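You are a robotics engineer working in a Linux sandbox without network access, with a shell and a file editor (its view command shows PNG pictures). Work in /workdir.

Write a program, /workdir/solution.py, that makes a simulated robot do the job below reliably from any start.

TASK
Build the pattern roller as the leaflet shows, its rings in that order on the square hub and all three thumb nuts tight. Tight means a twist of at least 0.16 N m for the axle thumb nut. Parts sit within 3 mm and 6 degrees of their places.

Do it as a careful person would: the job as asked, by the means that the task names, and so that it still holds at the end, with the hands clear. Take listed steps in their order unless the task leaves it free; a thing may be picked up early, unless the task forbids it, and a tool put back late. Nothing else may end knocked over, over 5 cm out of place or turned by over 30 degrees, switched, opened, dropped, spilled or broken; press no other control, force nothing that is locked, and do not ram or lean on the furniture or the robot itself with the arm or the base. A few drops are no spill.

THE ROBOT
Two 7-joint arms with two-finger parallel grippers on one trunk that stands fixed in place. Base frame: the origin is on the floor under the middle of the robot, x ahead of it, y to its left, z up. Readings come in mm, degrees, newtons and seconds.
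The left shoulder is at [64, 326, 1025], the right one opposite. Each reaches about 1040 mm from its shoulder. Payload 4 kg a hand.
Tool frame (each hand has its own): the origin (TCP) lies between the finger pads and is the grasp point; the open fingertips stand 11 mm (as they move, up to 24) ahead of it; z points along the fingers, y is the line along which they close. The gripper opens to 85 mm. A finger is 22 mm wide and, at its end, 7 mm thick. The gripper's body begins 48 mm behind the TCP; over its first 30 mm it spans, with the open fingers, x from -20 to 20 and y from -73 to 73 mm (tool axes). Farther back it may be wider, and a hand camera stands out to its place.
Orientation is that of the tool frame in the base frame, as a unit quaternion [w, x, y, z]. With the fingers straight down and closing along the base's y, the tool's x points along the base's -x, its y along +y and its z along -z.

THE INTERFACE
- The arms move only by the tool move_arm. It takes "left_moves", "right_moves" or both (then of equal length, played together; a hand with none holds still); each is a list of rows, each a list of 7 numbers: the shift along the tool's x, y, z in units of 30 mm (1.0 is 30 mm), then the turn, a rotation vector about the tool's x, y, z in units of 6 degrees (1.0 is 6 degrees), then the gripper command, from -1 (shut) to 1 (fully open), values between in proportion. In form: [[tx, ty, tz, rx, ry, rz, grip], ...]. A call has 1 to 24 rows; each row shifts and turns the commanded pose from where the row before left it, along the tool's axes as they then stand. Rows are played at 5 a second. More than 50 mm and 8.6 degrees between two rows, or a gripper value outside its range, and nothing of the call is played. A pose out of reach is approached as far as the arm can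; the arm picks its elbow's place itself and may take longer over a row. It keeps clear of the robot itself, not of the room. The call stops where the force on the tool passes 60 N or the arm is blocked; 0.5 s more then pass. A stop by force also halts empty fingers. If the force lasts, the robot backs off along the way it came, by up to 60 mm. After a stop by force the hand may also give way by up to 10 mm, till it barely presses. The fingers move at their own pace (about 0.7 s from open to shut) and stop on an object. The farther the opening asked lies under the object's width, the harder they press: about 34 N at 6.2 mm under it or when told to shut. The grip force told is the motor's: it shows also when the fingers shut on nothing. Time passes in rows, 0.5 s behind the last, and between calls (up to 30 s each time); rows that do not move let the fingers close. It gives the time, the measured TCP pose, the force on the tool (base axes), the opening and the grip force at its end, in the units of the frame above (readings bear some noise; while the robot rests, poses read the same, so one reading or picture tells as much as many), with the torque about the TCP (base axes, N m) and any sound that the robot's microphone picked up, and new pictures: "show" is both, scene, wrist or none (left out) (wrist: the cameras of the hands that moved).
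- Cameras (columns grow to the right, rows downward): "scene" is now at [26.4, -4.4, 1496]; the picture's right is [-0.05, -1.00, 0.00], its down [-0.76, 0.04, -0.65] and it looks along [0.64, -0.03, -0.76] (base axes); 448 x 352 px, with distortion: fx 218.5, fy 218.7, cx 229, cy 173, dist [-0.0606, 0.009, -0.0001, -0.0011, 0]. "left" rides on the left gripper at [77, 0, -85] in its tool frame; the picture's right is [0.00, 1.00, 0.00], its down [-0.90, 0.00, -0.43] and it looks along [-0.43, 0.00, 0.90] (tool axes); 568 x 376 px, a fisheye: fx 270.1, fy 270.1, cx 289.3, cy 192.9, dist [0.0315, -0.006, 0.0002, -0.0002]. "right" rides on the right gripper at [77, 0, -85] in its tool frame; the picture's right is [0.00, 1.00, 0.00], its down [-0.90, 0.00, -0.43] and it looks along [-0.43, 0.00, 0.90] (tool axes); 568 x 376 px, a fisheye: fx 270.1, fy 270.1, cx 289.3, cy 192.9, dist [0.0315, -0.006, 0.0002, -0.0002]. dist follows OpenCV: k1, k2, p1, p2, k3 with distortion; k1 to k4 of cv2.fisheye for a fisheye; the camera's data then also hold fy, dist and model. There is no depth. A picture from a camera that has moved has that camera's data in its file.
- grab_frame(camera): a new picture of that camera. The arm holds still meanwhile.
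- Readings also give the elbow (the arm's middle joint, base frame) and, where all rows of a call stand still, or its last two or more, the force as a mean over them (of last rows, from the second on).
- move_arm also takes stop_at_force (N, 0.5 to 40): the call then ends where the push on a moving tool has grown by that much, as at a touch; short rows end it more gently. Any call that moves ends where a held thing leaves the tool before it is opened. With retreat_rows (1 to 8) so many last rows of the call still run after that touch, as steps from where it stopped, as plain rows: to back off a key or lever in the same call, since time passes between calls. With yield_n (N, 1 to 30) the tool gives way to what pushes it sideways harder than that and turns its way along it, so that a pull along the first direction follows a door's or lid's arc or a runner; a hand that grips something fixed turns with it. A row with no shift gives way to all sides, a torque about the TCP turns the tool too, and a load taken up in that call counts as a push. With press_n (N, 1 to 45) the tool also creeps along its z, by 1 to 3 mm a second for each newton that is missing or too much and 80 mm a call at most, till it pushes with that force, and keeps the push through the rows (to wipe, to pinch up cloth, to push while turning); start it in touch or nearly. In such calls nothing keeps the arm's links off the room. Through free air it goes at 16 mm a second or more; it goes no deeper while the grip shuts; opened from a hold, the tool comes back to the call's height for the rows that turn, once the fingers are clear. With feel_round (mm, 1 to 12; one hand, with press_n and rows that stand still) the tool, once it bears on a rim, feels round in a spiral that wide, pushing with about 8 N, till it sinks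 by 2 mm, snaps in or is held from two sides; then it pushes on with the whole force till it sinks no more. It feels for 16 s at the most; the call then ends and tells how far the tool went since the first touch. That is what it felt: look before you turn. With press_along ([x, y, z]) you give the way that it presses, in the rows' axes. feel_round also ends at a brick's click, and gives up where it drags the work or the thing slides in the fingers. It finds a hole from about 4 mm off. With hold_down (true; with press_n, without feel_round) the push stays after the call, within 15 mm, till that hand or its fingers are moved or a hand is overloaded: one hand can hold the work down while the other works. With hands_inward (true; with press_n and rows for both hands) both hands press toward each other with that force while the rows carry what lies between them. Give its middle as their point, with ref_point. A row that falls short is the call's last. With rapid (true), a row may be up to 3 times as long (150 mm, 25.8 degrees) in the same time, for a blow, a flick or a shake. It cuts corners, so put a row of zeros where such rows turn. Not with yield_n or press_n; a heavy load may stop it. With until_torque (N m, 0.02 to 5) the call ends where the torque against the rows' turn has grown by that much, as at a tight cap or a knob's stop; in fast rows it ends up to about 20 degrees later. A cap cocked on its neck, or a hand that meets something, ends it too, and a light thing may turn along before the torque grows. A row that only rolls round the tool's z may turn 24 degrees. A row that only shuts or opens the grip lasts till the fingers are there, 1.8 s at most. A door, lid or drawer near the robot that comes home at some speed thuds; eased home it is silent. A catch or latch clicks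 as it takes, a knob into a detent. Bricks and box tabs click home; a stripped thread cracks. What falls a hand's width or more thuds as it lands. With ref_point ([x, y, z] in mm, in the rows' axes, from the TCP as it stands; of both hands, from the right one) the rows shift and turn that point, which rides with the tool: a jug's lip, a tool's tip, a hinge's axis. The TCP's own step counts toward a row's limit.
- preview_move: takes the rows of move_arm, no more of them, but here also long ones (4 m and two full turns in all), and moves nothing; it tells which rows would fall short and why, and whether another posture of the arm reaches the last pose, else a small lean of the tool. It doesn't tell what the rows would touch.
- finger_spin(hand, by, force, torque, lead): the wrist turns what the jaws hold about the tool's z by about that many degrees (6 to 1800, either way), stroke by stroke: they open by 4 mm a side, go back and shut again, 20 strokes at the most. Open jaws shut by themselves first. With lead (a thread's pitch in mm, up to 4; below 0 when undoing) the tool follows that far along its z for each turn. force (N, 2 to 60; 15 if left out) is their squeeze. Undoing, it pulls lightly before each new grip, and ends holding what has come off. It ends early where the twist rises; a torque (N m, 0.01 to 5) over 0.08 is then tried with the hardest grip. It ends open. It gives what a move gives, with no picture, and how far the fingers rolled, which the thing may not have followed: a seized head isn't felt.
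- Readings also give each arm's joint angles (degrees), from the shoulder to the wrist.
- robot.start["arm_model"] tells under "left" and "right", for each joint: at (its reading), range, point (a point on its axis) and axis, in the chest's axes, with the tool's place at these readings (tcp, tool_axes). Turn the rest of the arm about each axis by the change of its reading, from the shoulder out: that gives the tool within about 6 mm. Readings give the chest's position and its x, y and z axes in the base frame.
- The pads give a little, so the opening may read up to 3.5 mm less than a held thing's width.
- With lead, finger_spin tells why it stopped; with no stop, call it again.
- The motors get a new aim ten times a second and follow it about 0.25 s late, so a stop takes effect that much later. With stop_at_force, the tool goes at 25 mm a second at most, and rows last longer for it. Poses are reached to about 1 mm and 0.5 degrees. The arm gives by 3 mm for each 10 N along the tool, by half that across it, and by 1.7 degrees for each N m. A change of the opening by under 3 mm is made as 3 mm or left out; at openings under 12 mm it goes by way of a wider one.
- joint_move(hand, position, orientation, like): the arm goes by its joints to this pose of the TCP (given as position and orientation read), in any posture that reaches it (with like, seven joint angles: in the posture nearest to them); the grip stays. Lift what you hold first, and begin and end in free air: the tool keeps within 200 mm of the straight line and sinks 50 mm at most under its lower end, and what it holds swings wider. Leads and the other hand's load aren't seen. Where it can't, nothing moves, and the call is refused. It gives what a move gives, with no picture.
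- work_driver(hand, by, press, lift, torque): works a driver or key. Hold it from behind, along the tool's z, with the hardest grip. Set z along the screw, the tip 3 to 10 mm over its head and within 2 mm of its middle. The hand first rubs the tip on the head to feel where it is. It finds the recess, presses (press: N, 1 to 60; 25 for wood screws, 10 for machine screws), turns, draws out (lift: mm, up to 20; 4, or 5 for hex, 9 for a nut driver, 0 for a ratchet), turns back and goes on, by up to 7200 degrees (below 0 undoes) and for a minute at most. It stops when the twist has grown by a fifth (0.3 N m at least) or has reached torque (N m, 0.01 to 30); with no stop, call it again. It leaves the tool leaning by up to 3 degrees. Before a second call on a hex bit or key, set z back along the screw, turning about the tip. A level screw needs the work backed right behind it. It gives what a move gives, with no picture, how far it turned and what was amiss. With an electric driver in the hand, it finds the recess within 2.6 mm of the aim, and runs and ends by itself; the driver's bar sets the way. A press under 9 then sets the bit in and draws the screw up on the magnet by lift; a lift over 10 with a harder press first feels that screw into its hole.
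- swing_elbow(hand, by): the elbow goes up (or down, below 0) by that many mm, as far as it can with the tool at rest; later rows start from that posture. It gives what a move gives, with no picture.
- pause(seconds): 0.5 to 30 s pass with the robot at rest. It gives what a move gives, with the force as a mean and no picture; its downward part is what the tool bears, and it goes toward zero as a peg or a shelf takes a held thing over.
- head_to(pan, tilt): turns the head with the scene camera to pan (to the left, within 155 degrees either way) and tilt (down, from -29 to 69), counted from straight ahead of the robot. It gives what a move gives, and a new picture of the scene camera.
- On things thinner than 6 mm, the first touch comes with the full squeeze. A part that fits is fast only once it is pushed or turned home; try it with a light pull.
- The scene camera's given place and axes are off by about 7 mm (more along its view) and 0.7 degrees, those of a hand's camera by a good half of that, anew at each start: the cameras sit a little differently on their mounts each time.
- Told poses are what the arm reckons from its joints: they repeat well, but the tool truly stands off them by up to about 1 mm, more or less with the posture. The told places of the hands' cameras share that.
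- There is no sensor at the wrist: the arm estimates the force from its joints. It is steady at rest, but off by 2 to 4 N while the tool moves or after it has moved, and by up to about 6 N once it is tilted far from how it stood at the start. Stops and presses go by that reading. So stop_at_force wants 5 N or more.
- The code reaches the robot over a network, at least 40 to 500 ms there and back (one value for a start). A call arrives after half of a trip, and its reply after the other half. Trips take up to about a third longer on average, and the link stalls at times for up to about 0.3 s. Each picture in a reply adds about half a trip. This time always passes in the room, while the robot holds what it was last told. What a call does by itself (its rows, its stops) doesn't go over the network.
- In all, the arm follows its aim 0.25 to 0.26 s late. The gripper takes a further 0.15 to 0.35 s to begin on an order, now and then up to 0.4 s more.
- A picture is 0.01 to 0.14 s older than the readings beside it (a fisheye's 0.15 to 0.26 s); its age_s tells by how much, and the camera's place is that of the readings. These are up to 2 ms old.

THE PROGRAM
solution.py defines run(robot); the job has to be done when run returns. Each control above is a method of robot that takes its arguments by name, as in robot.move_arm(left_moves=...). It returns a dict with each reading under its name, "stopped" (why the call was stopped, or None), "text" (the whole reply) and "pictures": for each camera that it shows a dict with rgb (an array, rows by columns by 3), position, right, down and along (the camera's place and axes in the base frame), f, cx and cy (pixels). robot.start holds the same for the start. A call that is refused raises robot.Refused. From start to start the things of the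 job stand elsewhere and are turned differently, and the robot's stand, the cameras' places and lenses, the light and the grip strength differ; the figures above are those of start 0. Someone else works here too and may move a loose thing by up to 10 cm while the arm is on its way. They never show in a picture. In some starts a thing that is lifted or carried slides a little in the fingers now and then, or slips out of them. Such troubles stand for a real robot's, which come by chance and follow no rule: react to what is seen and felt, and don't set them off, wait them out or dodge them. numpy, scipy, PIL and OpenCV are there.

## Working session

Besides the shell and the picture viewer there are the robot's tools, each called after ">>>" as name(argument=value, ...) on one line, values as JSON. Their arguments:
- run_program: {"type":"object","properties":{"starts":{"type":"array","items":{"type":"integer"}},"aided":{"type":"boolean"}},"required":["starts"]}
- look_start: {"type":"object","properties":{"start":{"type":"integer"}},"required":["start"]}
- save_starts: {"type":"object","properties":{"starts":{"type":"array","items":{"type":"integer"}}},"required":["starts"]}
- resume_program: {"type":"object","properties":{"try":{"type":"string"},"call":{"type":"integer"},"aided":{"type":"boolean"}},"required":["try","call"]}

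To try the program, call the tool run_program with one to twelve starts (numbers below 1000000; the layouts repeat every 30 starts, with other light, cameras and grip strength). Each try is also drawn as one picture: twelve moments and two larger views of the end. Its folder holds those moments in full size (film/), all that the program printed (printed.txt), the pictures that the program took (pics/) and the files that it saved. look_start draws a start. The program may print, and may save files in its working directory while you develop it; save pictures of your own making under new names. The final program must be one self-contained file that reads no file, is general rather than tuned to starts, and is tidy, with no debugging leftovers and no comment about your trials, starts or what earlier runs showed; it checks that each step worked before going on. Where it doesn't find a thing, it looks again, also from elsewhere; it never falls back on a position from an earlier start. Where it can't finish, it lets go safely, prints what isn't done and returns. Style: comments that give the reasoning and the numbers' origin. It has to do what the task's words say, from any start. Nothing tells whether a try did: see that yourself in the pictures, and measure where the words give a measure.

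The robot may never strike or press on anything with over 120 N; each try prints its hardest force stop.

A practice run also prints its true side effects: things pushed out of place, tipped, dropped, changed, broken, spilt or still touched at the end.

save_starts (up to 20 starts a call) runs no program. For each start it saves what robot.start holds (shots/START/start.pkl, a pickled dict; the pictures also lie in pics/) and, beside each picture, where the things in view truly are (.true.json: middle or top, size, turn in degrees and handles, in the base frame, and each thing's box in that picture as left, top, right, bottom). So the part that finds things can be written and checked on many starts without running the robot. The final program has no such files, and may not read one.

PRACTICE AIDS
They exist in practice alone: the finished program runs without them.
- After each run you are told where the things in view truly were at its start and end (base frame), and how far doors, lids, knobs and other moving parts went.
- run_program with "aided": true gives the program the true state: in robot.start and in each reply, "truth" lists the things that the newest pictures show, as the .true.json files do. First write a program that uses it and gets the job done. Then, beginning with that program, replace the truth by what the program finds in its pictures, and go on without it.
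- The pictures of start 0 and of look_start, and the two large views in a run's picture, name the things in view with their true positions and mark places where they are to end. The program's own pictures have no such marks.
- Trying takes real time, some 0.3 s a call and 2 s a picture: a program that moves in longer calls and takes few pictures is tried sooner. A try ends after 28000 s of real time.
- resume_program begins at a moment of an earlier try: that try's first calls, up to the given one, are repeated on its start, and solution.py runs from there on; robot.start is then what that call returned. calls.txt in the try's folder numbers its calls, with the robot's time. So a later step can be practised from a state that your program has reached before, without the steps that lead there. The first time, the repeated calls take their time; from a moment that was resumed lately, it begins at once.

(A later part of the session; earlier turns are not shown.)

```bash
cd /workdir && cat src/34_grips.py src/36_steps.py src/32_bench.py
```

```text
# ---------------------------------------------------------------- choosing a grip

# The fingers come down on a part, and let go of it, this much wider than it is.
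PLAY = 11


@lru_cache(None)
def hand_faces(gap):
    """All faces of the hand in one table. Only the pads are known to the millimetre: the rest is grown."""
    solids = hand_solids(gap)
    grown = [0, 0] + [1] * 8 + [3] * (len(solids) - 10)
    return (np.vstack([s.normals for s in solids]).T, np.concatenate([s.offsets + g for s, g in zip(solids, grown)]),
            np.cumsum([0] + [len(s.normals) for s in solids[:-1]]), np.vstack([s.corners for s in solids]),
            np.concatenate([[g] * len(s.corners) for s, g in zip(solids, grown)]))


def clearance(tool, width, points, boards=()):
    """How near the hand, open or round a thing of this width, comes to the points; 0 if it meets the ground."""
    local = apply(inv(tool), points)
    local = local[(np.abs(local - [20, 0, -160]) < [95, 88, 195]).all(1)]
    nearest = 10.0
    for gap in (round(width) + 3, round(width) + PLAY):
        normals, offsets, firsts, corners, grown = hand_faces(gap)
        corners = apply(tool, corners)
        if boards and (corners[:, 2] - 2 * grown - ground(boards, corners, 1.5)).min() < 0.8:
            return 0.0
        nearest = np.maximum.reduceat(local @ normals - offsets, firsts, axis=1).min(initial=nearest)
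    return nearest


ALL_ROUND, SQUARELY = range(0, 360, 15), range(0, 360, 90)
# Below 0 the camera is on the hand's low side. From both ends of a part, these go all the way round.
LEANS = (-75, -60, -45, -30, -15, 0, 12, 24, 35, 45, 55, 64, 72, 90)


def upward(tools):
    """The direction in the plane of the pads that is nearest to straight up."""
    closing = tools[..., :3, 1]
    up = EZ - closing[..., 2:] * closing
    return up / (np.linalg.norm(up, axis=-1, keepdims=True) + 1e-9)


class Hold:
    """Where a part may be held: faces this far apart that run from z0 to z1 along the z of place.

    Without azimuths it is round. below is how far the fingertips may reach past z0. lean is the best
    angle between fingers and bore: at 35 degrees the camera looks along it and the posts pass in front of the palm.
    """

    def __init__(self, name, width, z0, z1, azimuths=None, lean=35, place=np.eye(4), below=-2):
        self.name, self.width, self.z0, self.z1 = name, width, z0, z1
        self.azimuths, self.lean, self.place, self.below = azimuths, lean, place, below

    @cached_property
    def tools(self):
        """Tool poses in the hold's frame that keep the hand off the rest of the part."""
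        found, length, skin = [], self.z1 - self.z0, apply(inv(self.place), SHAPES[self.name].skin)
        for lean in LEANS:
            # The axis enters the pad at its tip; the more the hand leans, the nearer to its low corner.
            entry = np.array([-9.5 * np.clip(lean / 24, -1, 1), 0, tip_ahead(self.width) - max(0, abs(lean) - 45) / 4])
            for height in np.linspace(-self.below, 0.55 * length, 1 if length < 15 else 4):
                tool = shift(z=self.z0 + height) @ pose(R=leaning(0, lean)) @ shift(*-entry)
                for end in (np.eye(4), shift(z=self.z0 + self.z1) @ spin(180, EX)):
                    for azimuth in self.azimuths or [0]:
                        turned = end @ spin(azimuth) @ tool
                        if clearance(turned, self.width, skin) > 0.8:
                            found += [turned] if self.azimuths else [spin(a) @ turned for a in ALL_ROUND]
        return np.array(found)

    def grips(self, part):
        """Tool poses in the part's frame. Round holds are turned so that some of them close exactly level."""
        twist = 0 if self.azimuths else heading((part.pose @ self.place)[2, :3])
        return self.place @ spin(twist) @ self.tools

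    def backed_off(self, part, grips, boards):
        """The grips, each drawn up between the pads as far as it takes to keep the hand 1.2 mm off the ground."""
        tools, lift = part.pose @ grips, 0.0
        for gap in (round(self.width) + 3, round(self.width) + PLAY):
            corners, grown = hand_faces(gap)[3:]
            corners = corners @ tools[:, :3, :3].swapaxes(1, 2) + tools[:, None, :3, 3]
            lift = np.maximum(lift, (ground(boards, corners, 2.0) + 1.2 + 2 * grown - corners[..., 2]).max(1))
        up = upward(tools)
        tools[:, :3, 3] += up * (lift / np.maximum(up[:, 2], 0.1))[:, None]
        return inv(part.pose) @ tools

    def costs(self, grips, fitting):
        """Low for grips with much of the faces well within the pads, and with a good lean if the part is to be fitted."""
        line = apply(self.place, np.outer(np.arange(self.z0 + 0.5, self.z1), EZ))
        x, _, z = np.moveaxis((line - grips[:, None, :3, 3]) @ grips[:, :3, :3], -1, 0)
        back = tip_ahead(self.width) - z
        # A round part is touched along one line only; flat faces reach to both sides of it.
        depth = np.minimum(11 - np.abs(x), np.minimum(back, 37.5 - back)) + (5 if self.azimuths else 0)
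        contact = np.clip(depth / 3, 0, 1).sum(1)
        lean = np.degrees(np.arctan(-grips[:, 2, 0] / (grips[:, 2, 2] + 1e-9)))
        # Held by its grip with its bore toward the hand's back, the handle leaves bore and frame out of the picture.
        blind = np.sum(grips[:, :2, 3] * grips[:, :2, 0], 1) > 40
        awkward = ((lean - self.lean) / 30) ** 2 + 8 * grips[:, 2, 1] ** 2 + 20 * blind
        cost = 2 * np.maximum(0, 1 - contact / min(14, len(line) - 3)) + awkward * (1 if fitting else 0.1)
        return np.where(contact > 2.5, cost, np.inf)


HOLDS = (
    # The frame's weight hangs to one side of its square post: the pads bear that only if they close that way.
    Hold("frame", 11.6, 60, 100, (90, 270), 25),
    Hold("sleeve", 26, 0, 35), Hold("bush", 17.8, 8, 21), Hold("bush", 28, 0, 8), Hold("hub", 20, 40, 100, SQUARELY),
    Hold("leaf", 57, 0, 24), Hold("flower", 57, 0, 28), Hold("spacer", 44, 0, 8), Hold("foam", 55, 38, 62),
    Hold("handle", 26, 0, 30, (0, 180)), Hold("handle", 29, 55, 90, lean=12, place=ALONG_HANDLE),
    Hold("plate", 28, 0, 6, (0, 180), 0, shift(22), below=5), Hold("nut", 27.4, 4.5, 14, lean=24, below=2.5))


class Plan:
    """Which arm takes a part, how, and in which of the allowed poses it leaves it."""

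    def __init__(self, arm, hold, ideal, goal, cost):
        self.arm, self.hold, self.ideal, self.goal, self.cost = arm, hold, ideal, goal, cost

    def tool(self, part, boards):
        """Where the hand must be to grip the part as it is now known to lie."""
        return part.pose @ self.hold.backed_off(part, self.ideal[None], boards)[0]


def best_plan(bench, arms, part, goals, fitting):
    """The easiest grip that has room both where the part lies and at one of the goals (pose, cost).

    Where there is none, the plan has no arm and an infinite cost.
    """
    places = np.reshape([place for place, _ in goals], (-1, 4, 4))
    extra = np.array([cost for _, cost in goals])
    points, known, best = bench.obstacles(part), {}, Plan(None, None, None, None, 14.0)

    def crowding(tool, width):
        key = (width, *np.round(tool[:3, 1:].ravel() * np.tile([50, 50, 2], 3)))
        if key not in known:
            room = clearance(tool, width, points, bench.boards)
            known[key] = np.inf if room < 0.8 else 2 * (max(0.0, 8 - room) / 7) ** 2
        return known[key]

    for arm, hold in ((arm, hold) for hold in HOLDS if hold.name == part.kind.name for arm in arms):
        ideal = hold.grips(part)
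        ideal = ideal[np.isfinite(arm.strain(part.pose @ ideal)) & (np.abs((part.pose @ ideal)[:, 2, 1]) < 0.75)]
        grips = hold.backed_off(part, ideal, bench.boards)
        taking, leaving = part.pose @ grips, places[:, None] @ grips
        again = sum(3.0 * (np.abs(taking - tool)[:, :3] < [0.4, 0.4, 0.4, 15]).all((1, 2))
                    for tool in bench.failed_grips)
        totals = hold.costs(grips, fitting) + again + arm.strain(taking) + arm.strain(leaving) + extra[:, None]
        # A hand that closes askew, at either end, comes near the ground and has to be slid off sideways.
        totals += 5 * (taking[:, 2, 1] ** 2 + leaving[..., 2, 1] ** 2)
        for goal, k in zip(*np.unravel_index(np.argsort(totals, axis=None), totals.shape)):
            if totals[goal, k] >= best.cost:
                break
            cost = totals[goal, k] + crowding(taking[k], hold.width)
            if cost < best.cost:
                cost += crowding(leaving[goal, k], hold.width)
            if cost < best.cost:
                best = Plan(arm, hold, ideal[k], places[goal], cost)
    return best if best.arm else Plan(None, None, None, None, np.inf)


# ---------------------------------------------------------------- the leaflet's steps

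THREAD_TOP = 127.0
# A nut that is set on its thread catches there, six turns of 1.25 mm above the plate.
NUT_CAUGHT, NUT_HOME, PITCH = 118.5, 111.0, 1.25


class Step:
    """One part on one post. seat is the height of its lower face on the frame when it is home.

    gates are the heights at which that face has to find its way over something: the thread's tip,
    the shoulder below it, the hub's top, a bush's neck or a neighbour. push (N) is what it may take on the
    way: the force reading wanders by 4 N, and the foam rubs on the bushes' necks.
    """

    def __init__(self, name, post, seat, gates, upside_down=False, push=7):
        self.kind, self.post, self.seat, self.upside_down = KINDS[name], post, seat, upside_down
        self.gates, self.push = (THREAD_TOP, *gates), push

    def __str__(self):
        return f"{self.kind.name} on the {('tie post', 'ring axle', 'foam axle')[POSTS.index(self.post)]} at {self.seat} mm"

    def seats(self):
        """All poses on the frame that count as home. Square parts keep square with the frame."""
        kind = self.kind
        over = shift(z=kind.height) @ spin(180, EX)
        ends = [np.eye(4), over] if kind.flips else [over] if self.upside_down else [np.eye(4)]
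        yaws = {"handle": [180], "plate": [0]}.get(kind.name, SQUARELY if kind.fold else ALL_ROUND)
        return [shift(*self.post, self.seat) @ spin(yaw) @ end for yaw in yaws for end in ends]


STEPS = (
    Step("sleeve", TIE, 5, [102]), Step("bush", FOAM_AXLE, 5, [104]), Step("hub", RING_AXLE, 5, [104]),
    Step("leaf", RING_AXLE, 9, [105]), Step("spacer", RING_AXLE, 33, [105]), Step("flower", RING_AXLE, 41, [105]),
    Step("spacer", RING_AXLE, 69, [105]), Step("leaf", RING_AXLE, 77, [105]),
    Step("foam", FOAM_AXLE, 13, [101, 26], push=14), Step("bush", FOAM_AXLE, 84, [104, 97], upside_down=True, push=10),
    Step("handle", TIE, 40, [102]), Step("sleeve", TIE, 70, [102]), Step("plate", TIE, 105, []),
    *[Step("nut", post, NUT_CAUGHT, []) for post in (FOAM_AXLE, RING_AXLE, TIE)])


# ---------------------------------------------------------------- what is known of the bench

# Camera places, azimuths and leans of the left hand for a look over its half of the table; the right one mirrors them.
SURVEY = (((600, 470, 1030), 15, 35), ((740, 400, 1030), 0, 40), ((760, 200, 1030), -20, 35),
          ((660, 40, 1030), -45, 35), ((520, 120, 1020), -10, 50), ((560, 260, 1020), -55, 55),
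          ((570, 330, 1080), 0, 30))


class Bench:
    """The boards, the loose parts, and the frame with what has been fitted to it."""

    def __init__(self):
        self.boards, self.leaflet, self.frame = [], None, None
        self.loose, self.fitted = [], []
        self.built = KINDS["frame"]
        self.failed_grips, self.taken_ground = [], []

    def add(self, part):
        """Notes a part as fitted (its pose is on the frame), and makes one shape of all that is built."""
        self.fitted.append(part)
        # The handle has play on its post, and the nuts move down theirs: these can't serve to find the frame.
        solids = [solid.moved(part.pose) for part in self.fitted for solid in part.kind.shape.solids
                  if part.kind.name not in ("handle", "nut")]
        self.built = Kind("frame", 1, (ANY,) * 3, (0,), 1, False, Shape(*SHAPES["frame"].solids, *solids))

    def placed(self, *names):
        """The fitted parts of these kinds, at their poses in the room."""
        return [Part(part.kind, self.frame.pose @ part.pose) for part in self.fitted if part.kind.name in names]

    def parts(self):
        return self.loose + [self.frame] + self.placed(*KINDS)

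    def obstacles(self, but):
        """Points on everything that a hand could meet, but this part and what is fitted to it."""
        points = [part.skin for part in (self.loose if but is self.frame else self.parts()) if part is not but]
        for board, fixtures in zip(self.boards, FIXTURES):
            points += [apply(board, fixtures.skin), apply(board, SHAPES["board"].points)]
        # The leaflet is 410 mm wide and leans back.
        across, up = np.meshgrid(np.arange(-216, 217, 12.0), np.arange(0, 330, 12.0))
        points.append(apply(self.leaflet, np.dstack([0.2 * up - 5, across, up]).reshape(-1, 3)))
        return np.vstack(points)

    def tops(self, but, grown=18):
        """A map of the greatest height within so many millimetres of each cell."""
        points, tops = self.obstacles(but), np.full(MAP_SIZE, BOARD, np.float32)
        np.maximum.at(tops, map_cells(points), points[:, 2])
        return cv2.dilate(tops, disc(2 * grown + 1))

    @property
    def middle(self):
        """The point between the boards. The table ends 178 mm before it and 470 mm to its right."""
        return (self.boards[0][:2, 3] + self.boards[1][:2, 3]) / 2

    @property
    def edge(self):
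        return self.middle[0] - 178

    @property
    def cells(self):
        """All places on the table where a part may lie."""
        return table_cells(self.boards, self.middle + [80, 60], (260, 530), 4.0)

    def resting_places(self, part, turns, xs, ys, outline, room_wanted):
        """For each turn of the part: its poses on level, free ground with its middle on a grid, and how cramped each is.

        outline holds the points, in the part's frame, that need the room.
        """
        shape, spots = part.kind.shape, np.dstack(np.meshgrid(xs, ys, [0.0])).reshape(-1, 1, 3)
        bare = (self.tops(part, 0) < BOARD + 2).astype(np.uint8)
        bare[map_cells(np.reshape(self.taken_ground, (-1, 3)))] = 0
        rooms = cv2.distanceTransform(bare, cv2.DIST_L2, 5)
        for R in turns:
            feet = spots + (shape.corners - shape.middle) @ R.T
            low, high = ground(self.boards, feet, -8).min(1), ground(self.boards, feet, 8).max(1)
            room = lookup(rooms, spots + (outline - shape.middle) @ R.T).min(1)
            places = np.tile(pose(R=R), (len(spots), 1, 1))
            places[:, :3, 3] = spots[:, 0] - R @ shape.middle + np.outer(low - feet[0, :, 2].min(), EZ)
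            # Beyond the boards there is a cloth on one side, and the table's end on the other.
            free = (feet[..., 0].min(1) > self.edge + 20) & (np.abs(feet[..., 1] - self.middle[1]).max(1) < 400)
            free &= (low == high) & (room > 12)
            yield places[free], 3 * np.maximum(0, 1 - room[free] / room_wanted) ** 2
```

```bash
cd /workdir && cat src/00_head.py src/30_arm.py src/dev_tail.py src/t9.py src/t12.py src/t13.py mk.sh
```

```text
import re
from contextlib import suppress
from functools import cached_property, lru_cache, partial
from itertools import product

import numpy as np
import cv2
from scipy.spatial.transform import Rotation


class Trouble(Exception):
    """A step did not work out; the text tells how."""


# ---------------------------------------------------------------- the arms

# Elbow up and wrist joints in mid-range, with the hand leaning out and its camera on top.
POSTURE = [0, 30, -10, 100, 10, 25, 0]
# Whatever travels stays above this height: the frame's threads, the tallest things there, end at 867.
CLEAR = 882.0


def camera_at(place, azimuth, lean):
    """The tool's pose that puts its camera at this place."""
    return pose(place, leaning(azimuth, lean) @ CAMERA[:3, :3]) @ inv(CAMERA)


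def at_height(tool, z):
    return shift(z=z - tool[2, 3]) @ tool


class Arm:
    """One arm. Each move counts from the last reading, so errors do not add up."""

    def __init__(self, robot, name):
        self.robot, self.name = robot, name
        self.side = 1 if name == "left" else -1
        self.shoulder = np.array([64.0, 326.0 * self.side, 1025.0])
        self.home = camera_at((570, 330 * self.side, 1080), 0, 30)
        self.mount, self.white = np.eye(4), None
        self.opening = 85.0
        self.load, self.in_hand, self.held_gap = None, np.eye(4), 0.0
        self.read(robot.start)

    def read(self, reply):
        w, x, y, z = reply[self.name + "_orientation"]
        self.pose = pose(reply[self.name + "_position"], Rotation.from_quat([x, y, z, w]).as_matrix())
        self.force = np.array(reply[self.name + "_ft_force"], float)
        self.torque = np.array(reply[self.name + "_ft_torque"], float)
        self.gap, self.squeeze = reply[self.name + "_finger_gap"], reply[self.name + "_grip_force"]
        self.joints = np.array(reply[self.name + "_joint angles"], float)
        self.reply = reply

    def rows_through(self, poses, step, swing_step):
        """The rows that lead through the poses, and for each row the number of the pose that it heads for."""
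        rows, aims, here = [], [], self.pose
        for number, there in enumerate(poses):
            travel = there[:3, 3] - here[:3, 3]
            swing = turn_vector(here[:3, :3].T @ there[:3, :3])
            count = max(1, int(np.ceil(max(norm(travel) / step, norm(swing) / swing_step) - 1e-6)))
            for k in range(count):
                axes = here[:3, :3] @ turn(swing * k / count)
                rows.append([*(travel @ axes / count / 30), *(swing / count / 6), self.opening / 42.5 - 1])
                aims.append(number)
            here = there
        return np.array(rows).tolist(), aims

    def can(self, *poses):
        """Whether the arm gets through these poses without changing its posture."""
        rows, _ = self.rows_through(poses, 400.0, 60.0)
        return "fall short" not in self.robot.preview_move(**{self.name + "_moves": rows})["text"]

    def move(self, *poses, step=40.0, picture=False, pardons=8, **options):
        """Goes through the poses in straight lines; tells whether it did so without a stop."""
        # The fisheye's picture is a quarter of a second old, so the hand first rests for two rows.
        rows, aims = self.rows_through(poses + poses[-1:] * 2 * picture, step, 8.0)
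        for first in range(0, len(rows), 24):
            show = {"show": "wrist"} if picture and first + 24 >= len(rows) else {}
            self.read(self.robot.move_arm(**{self.name + "_moves": rows[first:first + 24]}, **show, **options))
            stop = self.reply["stopped"] or ""
            # The foam yields so easily that the pads often feel it gone while they still have it.
            if "left the tool" in stop and self.holds_foam and pardons:
                row = re.search(r"row (\d+)", stop)
                aim = min(aims[first + int(row[1]) - 1 if row else first], len(poses) - 1)
                return self.move(*poses[aim:], step=step, picture=picture, pardons=pardons - 1, **options)
            if stop:
                return False
        return True

    def feel(self, *poses, force):
        """Goes through the poses until it meets this force; tells whether it came to their end without."""
        if not self.move(*poses, stop_at_force=force):
            return False
        # Where something has held the hand up with less, the commanded pose has run ahead, and is taken back.
        if norm((poses[-1] - self.pose)[:3, 3]) > 2.5:
            reached, self.pose = self.pose, poses[-1]
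            self.move(reached)
        return True

    def go(self, *poses, **options):
        """A move through free air, which must arrive."""
        if not self.move(*poses, **options):
            raise Trouble(f"the {self.name} arm was stopped: {self.reply['stopped']}")
        error = inv(poses[-1]) @ self.pose
        if norm(error[:3, 3]) > 5 or norm(turn_vector(error[:3, :3])) > 3:
            raise Trouble(f"the {self.name} arm fell short")

    def jump(self, goal):
        """Goes by the joints, which unwinds the wrist. Where that is too much at once, it goes part of the way first."""
        x, y, z, w = Rotation.from_matrix(goal[:3, :3]).as_quat().tolist()
        for share in (1, 0.5, 1, 0.25, 0.5, 1):
            like = self.joints + share * (POSTURE - self.joints)
            try:
                self.read(self.robot.joint_move(hand=self.name, position=goal[:3, 3].tolist(),
                                                orientation=[w, x, y, z], like=like.tolist()))
            except self.robot.Refused:
                print('refused',share,self.joints)
                continue
            if share == 1:
                break
        if norm(self.pose[:3, 3] - goal[:3, 3]) > 30:
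            raise Trouble(f"the {self.name} arm finds no way")

    def open_to(self, opening, rows=1):
        self.opening = float(np.clip(opening, 0, 85))
        self.move(*[self.pose] * rows)

    @property
    def holds_foam(self):
        return bool(self.load) and self.load.kind.name == "foam"

    def holds(self):
        """Fingers that lose a hard part close further. Whether they have the foam, only a picture tells."""
        return self.holds_foam or self.gap > self.held_gap - 3

    def check_load(self):
        if not self.holds():
            raise Trouble(f"the {self.load.kind.name} has slipped out of the fingers")

    def view(self):
        reply = self.reply if self.name in self.reply.get("pictures", {}) else self.robot.grab_frame(camera=self.name)
        view = View(reply["pictures"][self.name], self.gap, self.mount)
        view.white = self.white
        return view

    def level(self, *poses):
        """The height of the TCP at which hand and load stay above CLEAR while they turn through these poses."""
        points = [solid.corners for solid in hand_solids(0)]
        if self.load:
            points.append(apply(self.in_hand, self.load.kind.shape.corners))
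        turns = [a[:3, :3] @ turn(k / 6 * turn_vector(a[:3, :3].T @ b[:3, :3]))
                 for a, b in zip(poses, poses[1:]) for k in range(7)]
        return CLEAR - min((np.vstack(points) @ R[2]).min() for R in turns)

    def rise(self):
        level = self.level(self.pose, self.pose)
        if self.pose[2, 3] < level - 3:
            self.go(at_height(self.pose, level))

    def low_route(self, goal, tops):
        """A way to the goal that keeps hand and load just above what stands there: what slips then falls least."""
        start, points = self.pose, np.vstack([solid.skin[::3] for solid in hand_solids(round(self.gap))[:14]])
        points = np.vstack([points, apply(self.in_hand, self.load.kind.shape.skin)])
        travel, swing = (goal - start)[:3, 3] * [1, 1, 0], turn_vector(start[:3, :3].T @ goal[:3, :3])
        count = int(max(norm(travel) / 25, norm(swing) / 6)) + 1
        route = [pose(start[:3, 3] + k * travel, start[:3, :3] @ turn(k * swing)) for k in np.linspace(0, 1, count + 1)]
        lifts = [(lookup(tops, at) + 14 - at[:, 2]).max() for at in (apply(tool, points) for tool in route)]
        # Each place is passed at the height that its neighbours need too, and a climb is never undone.
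        lifts = np.maximum.accumulate([max(0, *lifts[max(k - 1, 0):k + 2]) for k in range(count + 1)])
        return [shift(z=lift) @ tool for lift, tool in zip(lifts, route)]

    def travel(self, goal, then=(), tops=None, **options):
        """Up, across and down to the goal, in a posture from which the poses after it can be reached too."""
        for attempt in range(3):
            via = [self.home] if attempt == 1 else []
            level = self.level(self.pose, *via, goal)
            route = [at_height(p, max(level, p[2, 3])) for p in (self.pose, *via, goal)]
            if attempt == 0 and tops is not None:
                route = [at_height(p, min(p[2, 3], route[-1][2, 3])) for p in self.low_route(goal, tops)]
            if self.can(*route[:-1:len(route) // 12 + 1], route[-1], goal, *then):
                return self.go(*route, goal, **options)
            if attempt == 1:
                self.park()
                self.jump(pose(self.home[:3, 3] + 60 * EZ, goal[:3, :3]))
        raise Trouble(f"the {self.name} arm can't reach there")

    def park(self):
        """Goes home, out of the other arm's way, and unwinds the wrist if it has wound up."""
        self.rise()
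        home = at_height(self.home, max(self.home[2, 3], self.level(self.pose, self.home)))
        if not self.can(home):
            self.move(pose(home[:3, 3] + 60 * EZ, self.pose[:3, :3]))
        elif self.move(home) and np.abs(self.joints[[4, 6]]).max() < 75:
            return
        self.jump(home)

    def strain(self, tools):
        """How awkward tool poses are for this arm; infinite where it can't hold them, there or at CLEAR above."""
        tcp, along = tools[..., :3, 3], tools[..., :3, 2]
        wrist = tcp - WRIST * along - self.shoulder
        flat = np.linalg.norm(wrist[..., :2], axis=-1)
        near, far = np.hypot(flat, wrist[..., 2]), np.hypot(flat, wrist[..., 2] + CLEAR + 25 - tcp[..., 2])
        # The hand's roll from the pose with the camera on the far side; the last joint gives 175 degrees.
        side, out = tools[..., :2, 1], tcp[..., :2] - self.shoulder[:2]
        roll = np.abs(wrap(np.degrees(np.arctan2(side[..., 1], side[..., 0]) - np.arctan2(out[..., 1], out[..., 0])) + 90))
        cost = (roll / 100) ** 2 + (np.maximum(far - 650, 0) / 60) ** 2 + (np.maximum(380 - near, 0) / 80) ** 2
        # The other arm waits 330 mm out on its side. Stretched, an arm measures 733 mm to the wrist; folded, 245.
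        across = -self.side * tcp[..., 1]
        possible = (far < 712) & (near > 300) & (roll < 140) & (along[..., 2] < -0.3) & (across < 170)
        return np.where(possible, cost + (np.maximum(across - 60, 0) / 80) ** 2, np.inf)

import pickle,os,traceback
np.set_printoptions(precision=1,suppress=True,linewidth=200)
def desc(T): return f"az{heading(np.cross(EZ,T[:3,1])):.0f}/l{np.degrees(np.arctan2(T[2,0],-T[2,2])):.0f}"+(f"s{np.degrees(np.arcsin(T[2,1])):.0f}" if abs(T[2,1])>.1 else "")
class Log:
    def __init__(s,robot):
        s._r=robot; s.start=robot.start; s.Refused=robot.Refused; s.log=[]
    def __getattr__(s,n):
        f=getattr(s._r,n)
        def g(**k):
            r=f(**k); s.log.append((n,k,r)); return r
        return g
    def mark(s,t): s.log.append(('mark',t,None))
    def save(s): pickle.dump((s.start,s.log),open('log.pkl','wb'))
def dump(j,tag):
    b=j.bench
    if not b.frame: return
    P=lambda L:[(p.kind.name,p.pose.copy()) for p in L]
    j.robot.mark(('state',tag,max(a.reply['time_s'] for a in j.arms),dict(boards=b.boards,leaflet=b.leaflet,frame=b.frame.pose.copy(),loose=P(b.loose),fitted=P(b.fitted),
        arms=[(a.mount,a.white,a.opening,a.in_hand,a.load and a.load.kind.name) for a in j.arms])))
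def restore(j,run,tag):
    S=[k[3] for n,k,r in pickle.load(open(f'/workdir/runs/{run}/log.pkl','rb'))[1] if n=='mark' and k[0]=='state' and k[1]==tag][-1]
    b=j.bench; b.boards,b.leaflet,b.frame=S['boards'],S['leaflet'],Part(KINDS['frame'],S['frame']); b.loose=[Part(KINDS[n],p) for n,p in S['loose']]
    b.fitted=[Part(KINDS[n],p) for n,p in S['fitted']]
    if b.fitted: b.add(b.fitted.pop())
    for a,(m,w,o,h,l) in zip(j.arms,S['arms']):
        a.mount,a.white,a.opening,a.in_hand,a.load=m,w,o,h,l and Part(KINDS[l],np.eye(4)); a.held_gap=a.gap
def brief(a,tag=''):
    r=a.reply
    print(f"{tag} t={r['time_s']} p={a.pose[:3,3]} F={a.force} M={np.round(a.torque*1000)} gap={a.gap}",r['stopped'] or '', ' | '.join(l for l in r['text'].split('\n') if not l.startswith(('time_s','left','right','chest','head','stopped'))))
def run(robot):
    import sys
    robot=Log(robot); out=sys.stdout; sys.stdout=open('notes.txt','w')
    try: main(robot)
    except Exception: print(traceback.format_exc()[-900:])
    finally:
        robot.save(); sys.stdout.close(); sys.stdout=out; print(''.join(open('notes.txt').readlines()[-TAIL:]))
TAIL=2
main=run
TAIL=1
Builder.tighten_nuts = lambda self: None
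Builder.square_handle = lambda self: None
main=run
TAIL=1
def main(robot):
    j=Builder(robot); b=j.bench; rng=np.random.default_rng(int(abs(robot.start['left_position'][0]*robot.start['right_position'][1]*10)))
    j.attempt(j.place_frame); dump(j,0); done=0
    for n,st in enumerate(STEPS[-3:]):
        try:
            j.note('STEP drop',n)
            def drop():
                plan=j.fetch([p for p in b.loose if p.kind.name=='nut'],[(b.frame.pose@s,0.) for s in st.seats()],True); arm=plan.arm
                for _ in range(30):
                    at=np.r_[b.frame.pose[:2,3]+[rng.uniform(0,110),rng.uniform(-170,-60)],rng.uniform(825,860)]
                    g=pose(at,leaning(rng.choice([-1,1])*rng.uniform(40,90),rng.uniform(-50,-35)))
                    if np.isfinite(arm.strain(g)) and clearance(g,40,b.obstacles(None),b.boards)>8: break
                arm.travel(g); arm.load=None; arm.open_to(45); arm.rise()
            j.attempt(drop); dump(j,n+1)
            j.look_again(0); j.note('LIES',[(p.middle.round(),round(angle_between(p.pose[:3,2],EZ))) for p in b.loose if p.kind.name=='nut'])
            def fit():
                nuts=sorted([p for p in b.loose if p.kind.name=='nut'],key=lambda p:norm(p.middle-b.frame.pose[:3,3]-[50,-110,0]))
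                keep=nuts[1:]
                if len(nuts)<3-n: raise Trouble('nut not found')
                orig=j.fetch; j.fetch=lambda parts,g,f: orig(nuts[:1],g,f)
                try: j.fit(st)
                finally: del j.fetch
            j.attempt(fit,st); done+=1
        except (Trouble,robot.Refused) as t: j.note('GAVE UP',t); break
    j.withdraw(); print('done',done)
TRIES=4
#!/bin/sh
cat src/[0-9]*.py src/$1.py src/dev_tail.py > solution.py; python3 -m pyflakes solution.py 2>/dev/null; python3 -c "import ast;ast.parse(open('solution.py').read())"
```

```bash
cd /workdir && cat src/26_find.py src/15_parts.py
```

```text
# ---------------------------------------------------------------- finding the parts

SURE, DOUBTFUL = 0.68, 0.48


class Part:
    def __init__(self, kind, place, score=1.0):
        self.kind, self.pose, self.score = kind, place, score
        self.views = []

    @property
    def middle(self):
        return apply(self.pose, self.kind.shape.middle)

    @property
    def skin(self):
        return apply(self.pose, self.kind.shape.skin)

    def overlaps(self, other):
        inside = other.kind.shape.distance(apply(inv(other.pose) @ self.pose, self.kind.shape.core)) < 0
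        return inside.mean() > 0.15


def by_score(part):
    return part.score


def ground(boards, points, grown=0.0):
    """The height of the table or the board under each point."""
    level = np.full(points.shape[:-1], TABLE)
    for board in boards:
        local = (points[..., :2] - board[:2, 3]) @ board[:2, :2]
        level[np.all(np.abs(local) < BOARD_SIZE / 2 + grown, -1)] = BOARD
    return level


def sunk(part, boards):
    """How deep a part at its pose reaches into the table or a board."""
    points = part.skin
    return (ground(boards, points, -2.0) - points[:, 2]).max()


def at_edge(part, boards):
    return bool(np.ptp([ground(boards, part.skin, grown) for grown in (-1.0, 1.0)]))


def attitudes(kind, tilt):
    """Turns of a part with its axis at this tilt, so close together that its rim moves 7 mm between them."""
    count = int(np.ceil(2 * np.pi * kind.shape.radius / 7))
    if tilt % 180 == 0:
        yaws = np.linspace(0, 360 / kind.fold, min(count // kind.fold, 3 if kind.fold > 1 else 48),
                           endpoint=False) if kind.fold else [0]
    else:
        sweep = 180 if tilt == 90 and kind.flips and kind.fold != 1 else 360
        yaws = np.linspace(0, sweep, max(6, int(count * np.sin(np.radians(tilt)) * sweep / 360)), endpoint=False)
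    return [turn(yaw * EZ) @ turn(tilt * EX) for yaw in yaws]


def best_views(views, point, count):
    """The nearest pictures that show the point and 25 mm round it, and then those that show a part of that."""
    around = point + np.c_[circle(25, sides=8), np.zeros(8)]
    shown = [view.shows(view.pixels(around)).mean() for view in views]
    order = np.argsort([norm(view.eye - point) / (share + 1e-3) for view, share in zip(views, shown)])
    return [views[k] for k in order[:count] if shown[k] > 0.3]


def likely_cells(views, kind, cells):
    """Of the cells (x, y, ground level), those over which the pictures have the part's colour and some edges."""
    width = min(kind.shape.radius, 22) * 0.6
    colour, edges, count = np.zeros((3, len(cells)))
    points = cells + min(kind.height, 40) / 2 * EZ
    for view in views:
        distance = np.linalg.norm(points - view.eye, axis=1)
        index = view.cells(view.pixels(points))
        weight = view.free.take(index) * (distance < 560) / distance ** 2
        blur = width * view.f[0] / (view.eye[2] - TABLE)
        colour += weight * cv2.GaussianBlur(view.coloured(kind), (0, 0), blur).take(index)
        edges += weight * cv2.GaussianBlur(view.edge_maps.max(0), (0, 0), blur).take(index)
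        count += weight
    return cells[(colour > 0.16 * count) & (edges > 0.09 * count)]


def rough_places(views, kind, tilts, cells, boards):
    """Tries the part in each attitude with its middle over each cell; gives the scores and poses, best first.

    The cells are taken in tiles of 48 mm, within which the part shows the same edges and
    its picture moves in proportion.
    """
    shape, found, paint = kind.shape, [], lru_cache(None)(lambda view: view.coloured(kind))
    turns = [R for tilt in tilts for R in attitudes(kind, tilt)]
    tiles, tile_of = np.unique(cells[:, :2] // 48, axis=0, return_inverse=True)
    for number in range(len(tiles)):
        here = cells[tile_of.ravel() == number]
        chosen = best_views(views, here.mean(0) + 10 * EZ, 4)
        for R in turns if chosen else ():
            corners = (shape.corners - shape.middle) @ R.T
            feet = corners[np.argsort(corners[:, 2])[:len(corners) // 2:4]]
            rest = (ground(boards, here[:, None] + feet, -3.0) - feet[:, 2]).max(1)
            # The plate lies on rails, 8 mm above its board.
            lifts = (0, 8) if kind.name == "plate" else (0,)
            middles = np.vstack([np.c_[here[:, :2], rest + lift] for lift in lifts])
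            place, offsets = pose(middles.mean(0) - R @ shape.middle, R), middles - middles.mean(0)
            edges, colour, count = np.zeros((3, len(middles)))
            for view in chosen:
                index = shape.seen_from(apply(inv(place), view.eye))
                points, n = apply(place, np.vstack([shape.points[index], shape.core[::6]])), len(index)
                pixels = view.pixels(points)
                along = view.pixels(points[:n] + shape.tangents[index] @ R.T) - pixels[:n]
                way = np.round(np.arctan2(along[:, 0], -along[:, 1]) * 8 / np.pi).astype(int) % 8
                slopes = view.pixels(points + np.eye(3)[:, None]) - pixels
                index = view.cells(pixels + np.tensordot(offsets, slopes, 1))
                shown = view.free.take(index)
                edges += (view.edge_maps.take(index[:, :n] + way * view.free.size) * shown[:, :n]).mean(1)
                colour += (paint(view).take(index[:, n:]) * shown[:, n:]).mean(1)
                count += shown.mean(1)
            score = edges / (count + 0.3) * np.minimum(1, 0.4 + colour / (count + 1e-3))
            found.append((score.max(), shift(*offsets[score.argmax()]) @ place))
    return sorted(found, key=lambda entry: -entry[0])


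def agreement(views, kind, place, covers=()):
    """How well the pictures bear the part out: the shares of its edges and of its colour that are there."""
    shape, edges, colour = kind.shape, [], []
    for view in views:
        index, pixels, normals = edge_points(view, shape, view.back @ place,
                                             [(other, view.back @ at) for other, at in covers])
        if len(index) < 12:
            continue
        offset, strength = find_edges(view, pixels, normals, 2)
        edges.append(np.clip((strength - 3) / 7, 0, 1) * np.exp(-0.5 * (offset / 0.8) ** 2))
        inner = view.pixels(apply(place, shape.core))
        tint = tints(sample(view.smooth, inner), view.white)
        colour.append(np.all((tint > kind.low) & (tint < kind.high), 1)[view.shows(inner)])
    if not edges:
        return 0.0, 0.0
    return np.concatenate(edges).mean(), np.r_[np.concatenate(colour), 0].mean()


def settle(views, kind, place, covers, spread):
    """The part's pose from a rough one. A square bore may be turned any way, so that is searched between two fits."""
    if kind.name == "frame":
        spread = (*spread[:2], 0.5, 0, 0, spread[5])
    place = fit_pose(views, kind.shape, place, spread, covers, (7, 5, 3))
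    if kind.fold == 4:
        place = max((place @ spin(a) for a in range(0, 90, 15)), key=lambda p: agreement(views, kind, p, covers)[0])
    return fit_pose(views, kind.shape, place, spread, covers, (4, 3, 2, 2))


def table_cells(boards, middle, reach, pitch):
    """A grid of places round this middle, each with the level of the ground there."""
    x, y = (np.arange(m - r, m + r + 1, pitch) for m, r in zip(middle, reach))
    cells = np.dstack(np.meshgrid(x, y, [0.0])).reshape(-1, 3)
    cells[:, 2] = ground(boards, cells)
    return cells


def score_of(views, kind, place, covers=(), expected=False):
    """From 0 to 1: right poses get 0.6 or more, wrong ones seldom over 0.5.

    Glare can take all colour from a part, so colour counts less at a place where the part is expected.
    """
    edges, colour = agreement(views, kind, place, covers)
    return edges * min(1.0, (0.75 if expected else 0.4) + colour)


def covers_of(parts, point):
    """The parts that stand near enough to the point to hide something there."""
    return [(part.kind.shape, part.pose) for part in parts if norm(part.middle - point) < part.kind.shape.radius + 90]


def judged(views, kind, place, others, boards, spread=(4, 4, 4, 10, 10, 10), expected=False):
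    """The part fitted near a rough pose, with a score from 0 to 1.

    A free fit can tilt to suit faint edges, so a part that nearly stands is also tried plumb; bush and nut on both ends.
    """
    middle = apply(place, kind.shape.middle)
    views, covers = best_views(views, middle, 4), covers_of(others, middle)
    fits = [settle(views, kind, place, covers, spread)]
    place = place if abs(place[2, 2]) > 0.85 else fits[0]
    if abs(place[2, 2]) > 0.85 and kind.name != "frame":
        for end in (1, -1) if kind.name in ("bush", "nut") else (np.sign(place[2, 2]),):
            plumb = about(apply(place, kind.shape.middle), tip_onto(place[:3, 2], end * EZ)) @ place
            fits.append(settle(views, kind, plumb, covers, np.multiply(spread, (1, 1, 1, 0, 0, 1))))

    def merit(part):
        # Propped on a board's edge, the widest ring leans by 8 degrees; on a peg, by 13. Less is the fit's error.
        tilt = np.degrees(np.arccos(min(1.0, abs(part.pose[2, 2]))))
        unlikely = 0.0 if tilt < 0.5 else 0.15 if tilt < (7 if at_edge(part, boards) else 12) else 0.02
        # A bush on its flange can pass for one on its neck. A nut's collar, where it is on top, shows but faintly.
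        unlikely += (part.pose[2, 2] < -0.85) * {"bush": 0.1, "nut": -0.12 * part.score}.get(kind.name, 0)
        return part.score - unlikely - 0.04 * np.clip(sunk(part, boards) - 1.5, 0, 4)

    return max((Part(kind, fit, score_of(views, kind, fit, covers, expected)) for fit in fits), key=merit)


def find_kind(views, kind, count, cells, boards, others):
    """Up to so many parts of one kind, beside the others that are known. Upright ones are sought first."""
    found, candidates = [], []
    cells = likely_cells(views, kind, cells)
    for tilt in kind.tilts:
        sure = [part for part in found if part.score > SURE]
        if len(sure) >= count:
            break
        for part in others + sure:
            cells = cells[part.kind.shape.distance(apply(inv(part.pose), cells + 4 * EZ)) > 6]
        # The most promising spots are fitted, each in up to three attitudes.
        tried = []
        for _, place in rough_places(views, kind, [tilt], cells, boards):
            middle = apply(place, kind.shape.middle)
            again = sum(norm(middle - other) < 15 for other in tried)
            if again < (3 if tilt % 180 else 1) and len(tried) < count - len(sure) + (11 if tilt % 180 else 3):
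                tried.append(middle)
                candidates.append(judged(views, kind, place, others + sure, boards))
        found = []
        for part in sorted(candidates, key=by_score, reverse=True):
            if not any(part.overlaps(other) or other.overlaps(part) for other in others + found):
                found.append(part)
    return [part for part in found if part.score > DOUBTFUL][:count]


def toppled(bush):
    """How a bush that is let go leaning comes to rest: it tips onto its flange, its side or its neck."""
    axis, skin = bush.pose[:3, 2], bush.skin
    swing = min(np.array([0, 111, 180]) - angle_between(axis, EZ), key=abs)
    return about(skin[skin[:, 2].argmin()], turn(swing * unit(np.cross(EZ, axis)))) @ bush.pose


def at_rest(part, boards):
    """The part's pose without the fit's errors: it can't sink into the ground, nor stand nearly upright or hover."""
    place, hover = part.pose, 1.8
    if part.kind.flips and place[2, 2] < -0.5:
        place = place @ shift(z=part.kind.height) @ spin(180, EX)
    axis = place[:3, 2]
    if angle_between(axis, np.sign(axis[2]) * EZ) < 5:
        place = about(part.middle, tip_onto(axis, np.sign(axis[2]) * EZ)) @ place
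        # Glare makes a white part look larger, and so up to 6 mm nearer. Only the plate lies on rails that low.
        hover = hover if part.kind.name == "plate" else 7.0
    rise = sunk(Part(part.kind, place), boards)
    # What hangs higher than the fit's error rests on a peg, a rail or a post.
    return shift(z=rise * (rise > -hover)) @ place


# ---------------------------------------------------------------- the kit

TABLE, BOARD = 740.0, 748.0
BOARD_SIZE = np.array([280.0, 260.0])
TIE, RING_AXLE, FOAM_AXLE = (0.0, 0.0), (65.0, 29.0), (65.0, -29.0)
POSTS = (TIE, RING_AXLE, FOAM_AXLE)


def rod(radius, z0, z1, x=0.0, y=0.0, upper=None, **options):
    sides = 40 if radius > 10 else 20
    top = None if upper is None else circle(upper, x, y, sides)
    return Solid(circle(radius, x, y, sides), z0, z1, top, **options)


def base_outline():
    round_all = np.vstack([circle(23.9, *post) for post in POSTS]).astype(np.float32)
    return cv2.convexHull(round_all, clockwise=False)[:, 0].astype(float)


ALONG_HANDLE = pose((0, 0, 15), turn(90 * EY))
SHAPES = {
    "board": Shape(Solid(square(1) * BOARD_SIZE, 0, BOARD - TABLE), spacing=6),
    "frame": Shape(Solid(base_outline(), 0, 5), Solid(square(11.6), 5, 102), rod(4.9, 5, 104, *RING_AXLE),
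                   rod(4.9, 5, 104, *FOAM_AXLE), *[rod(3.95, 102, 126.5, *post) for post in POSTS]),
    "sleeve": Shape(rod(13, 0, 35), rod(8.6, 0, 35, hole=True)),
    "bush": Shape(rod(14, 0, 8), rod(8.9, 8, 21), rod(5.2, 0, 21, hole=True)),
    "hub": Shape(rod(19, 0, 4), Solid(square(20), 4, 100), rod(5.3, 0, 100, hole=True)),
    "leaf": Shape(rod(28.5, 0, 24), Solid(square(20.6), 0, 24, hole=True)),
    "flower": Shape(rod(28.5, 0, 28), Solid(square(20.6), 0, 28, hole=True)),
    "spacer": Shape(rod(22, 0, 8), Solid(square(20.6), 0, 8, hole=True)),
    "foam": Shape(rod(24, 0, 3.5, upper=27.5), rod(27.5, 3.5, 80.5), rod(27.5, 80.5, 84, upper=24),
                  rod(9.1, 0, 84, hole=True)),
    "handle": Shape(Solid(square(26), 0, 30), Solid(square(12.6), 0, 30, hole=True),
                    rod(4, 13, 33, place=ALONG_HANDLE), rod(11, 33, 45, upper=14.5, place=ALONG_HANDLE),
                    rod(14.5, 45, 108, place=ALONG_HANDLE), rod(14.5, 108, 118, upper=10.5, place=ALONG_HANDLE)),
    "plate": Shape(Solid(rectangle(51, 79, -44, 44), 0, 6), Solid(rectangle(-14, 51, -14, 14), 0, 6),
                   *[rod(4.7, 0, 6, *post, hole=True) for post in POSTS]),
    "nut": Shape(rod(9, 0, 4.5), rod(13.6, 4.5, 14), rod(4.05, 0, 14, hole=True)),
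}
# What is fixed on the left and the right board: two pegs and a cup; two pegs and two rails.
FIXTURES = (Shape(rod(7.5, 8, 21, 96, 88.5), rod(4.5, 8, 21, 100, 5), rod(12.5, 8, 23, -95, -85)),
            Shape(rod(7.2, 8, 21, -40, 95), rod(7.2, 8, 21, -40, 30), Solid(rectangle(25, 37, 34, 86), 8, 16),
                  Solid(rectangle(96, 108, 7, 113), 8, 16)))


class Kind:
    """What is known of one kind of part. Its own z is the axis of its bore, with z = 0 at its foot.

    tints: the ranges of its colour against the table's, see tints().
    tilts: how far its axis may be from upright where it lies; about 90 is on its side.
    fold: how many turns about the axis look alike (0 for round). flips: it is the same upside down.
    """

    def __init__(self, name, count, tints, tilts, fold=0, flips=True, shape=None):
        self.name, self.count, self.tilts, self.fold, self.flips = name, count, tilts, fold, flips
        self.low, self.high = np.array(tints, float).T
        self.shape = shape or SHAPES[name]
        self.height = self.shape.corners[:, 2].max()


ANY, GREY = (-3, 3), ((-0.1, 0.2), (-0.14, 0.14))
KINDS = {kind.name: kind for kind in (
    Kind("frame", 1, ((0.35, 3), (-0.45, 0.08), ANY), (0,), 1, False),
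    Kind("foam", 1, ((-0.02, 0.29), (-1.2, -0.16), (-0.3, 3)), (0, 14, 90)),
    Kind("leaf", 2, ((-3, -0.22), (-3, -0.15), ANY), (0, 15, 90), 4),
    Kind("flower", 1, ((0.4, 3), (0.04, 3), ANY), (0, 15, 90), 4),
    Kind("sleeve", 2, ((-3, 0.0), (0.12, 3), ANY), (0, 22, 90)),
    Kind("plate", 1, ((0.35, 3), (-0.45, 0.08), ANY), (0,), 1),
    Kind("handle", 1, ((0.28, 0.8), (-1.5, -0.33), ANY), (0, 90), 1),
    Kind("nut", 3, ((0.05, 0.55), (-3, -0.28), ANY), (0, 25, 47, 90, 160), 0, False),
    Kind("spacer", 2, (*GREY, (-3, -0.15)), (0, 18), 4),
    Kind("bush", 2, (*GREY, (0.08, 3)), (0, 27, 111, 180), 0, False),
    Kind("hub", 1, ((0.03, 0.24), (-0.2, 0.14), (-3, 0.25)), (0, 95), 4, False))}


@lru_cache(None)
def squeezed_foam(gap):
    """The foam between fingers that close along its x: it turns oval over all its length."""
    narrow, shape = [gap / 55, 1], SHAPES["foam"]
    solids = [Solid(s.form[0] * narrow, *s.form[1:3], s.form[3] * narrow, hole=s.hole)
              for s in shape.solids + shape.holes]
    return Kind("foam", 1, (ANY,) * 3, (0,), shape=Shape(*solids))
```

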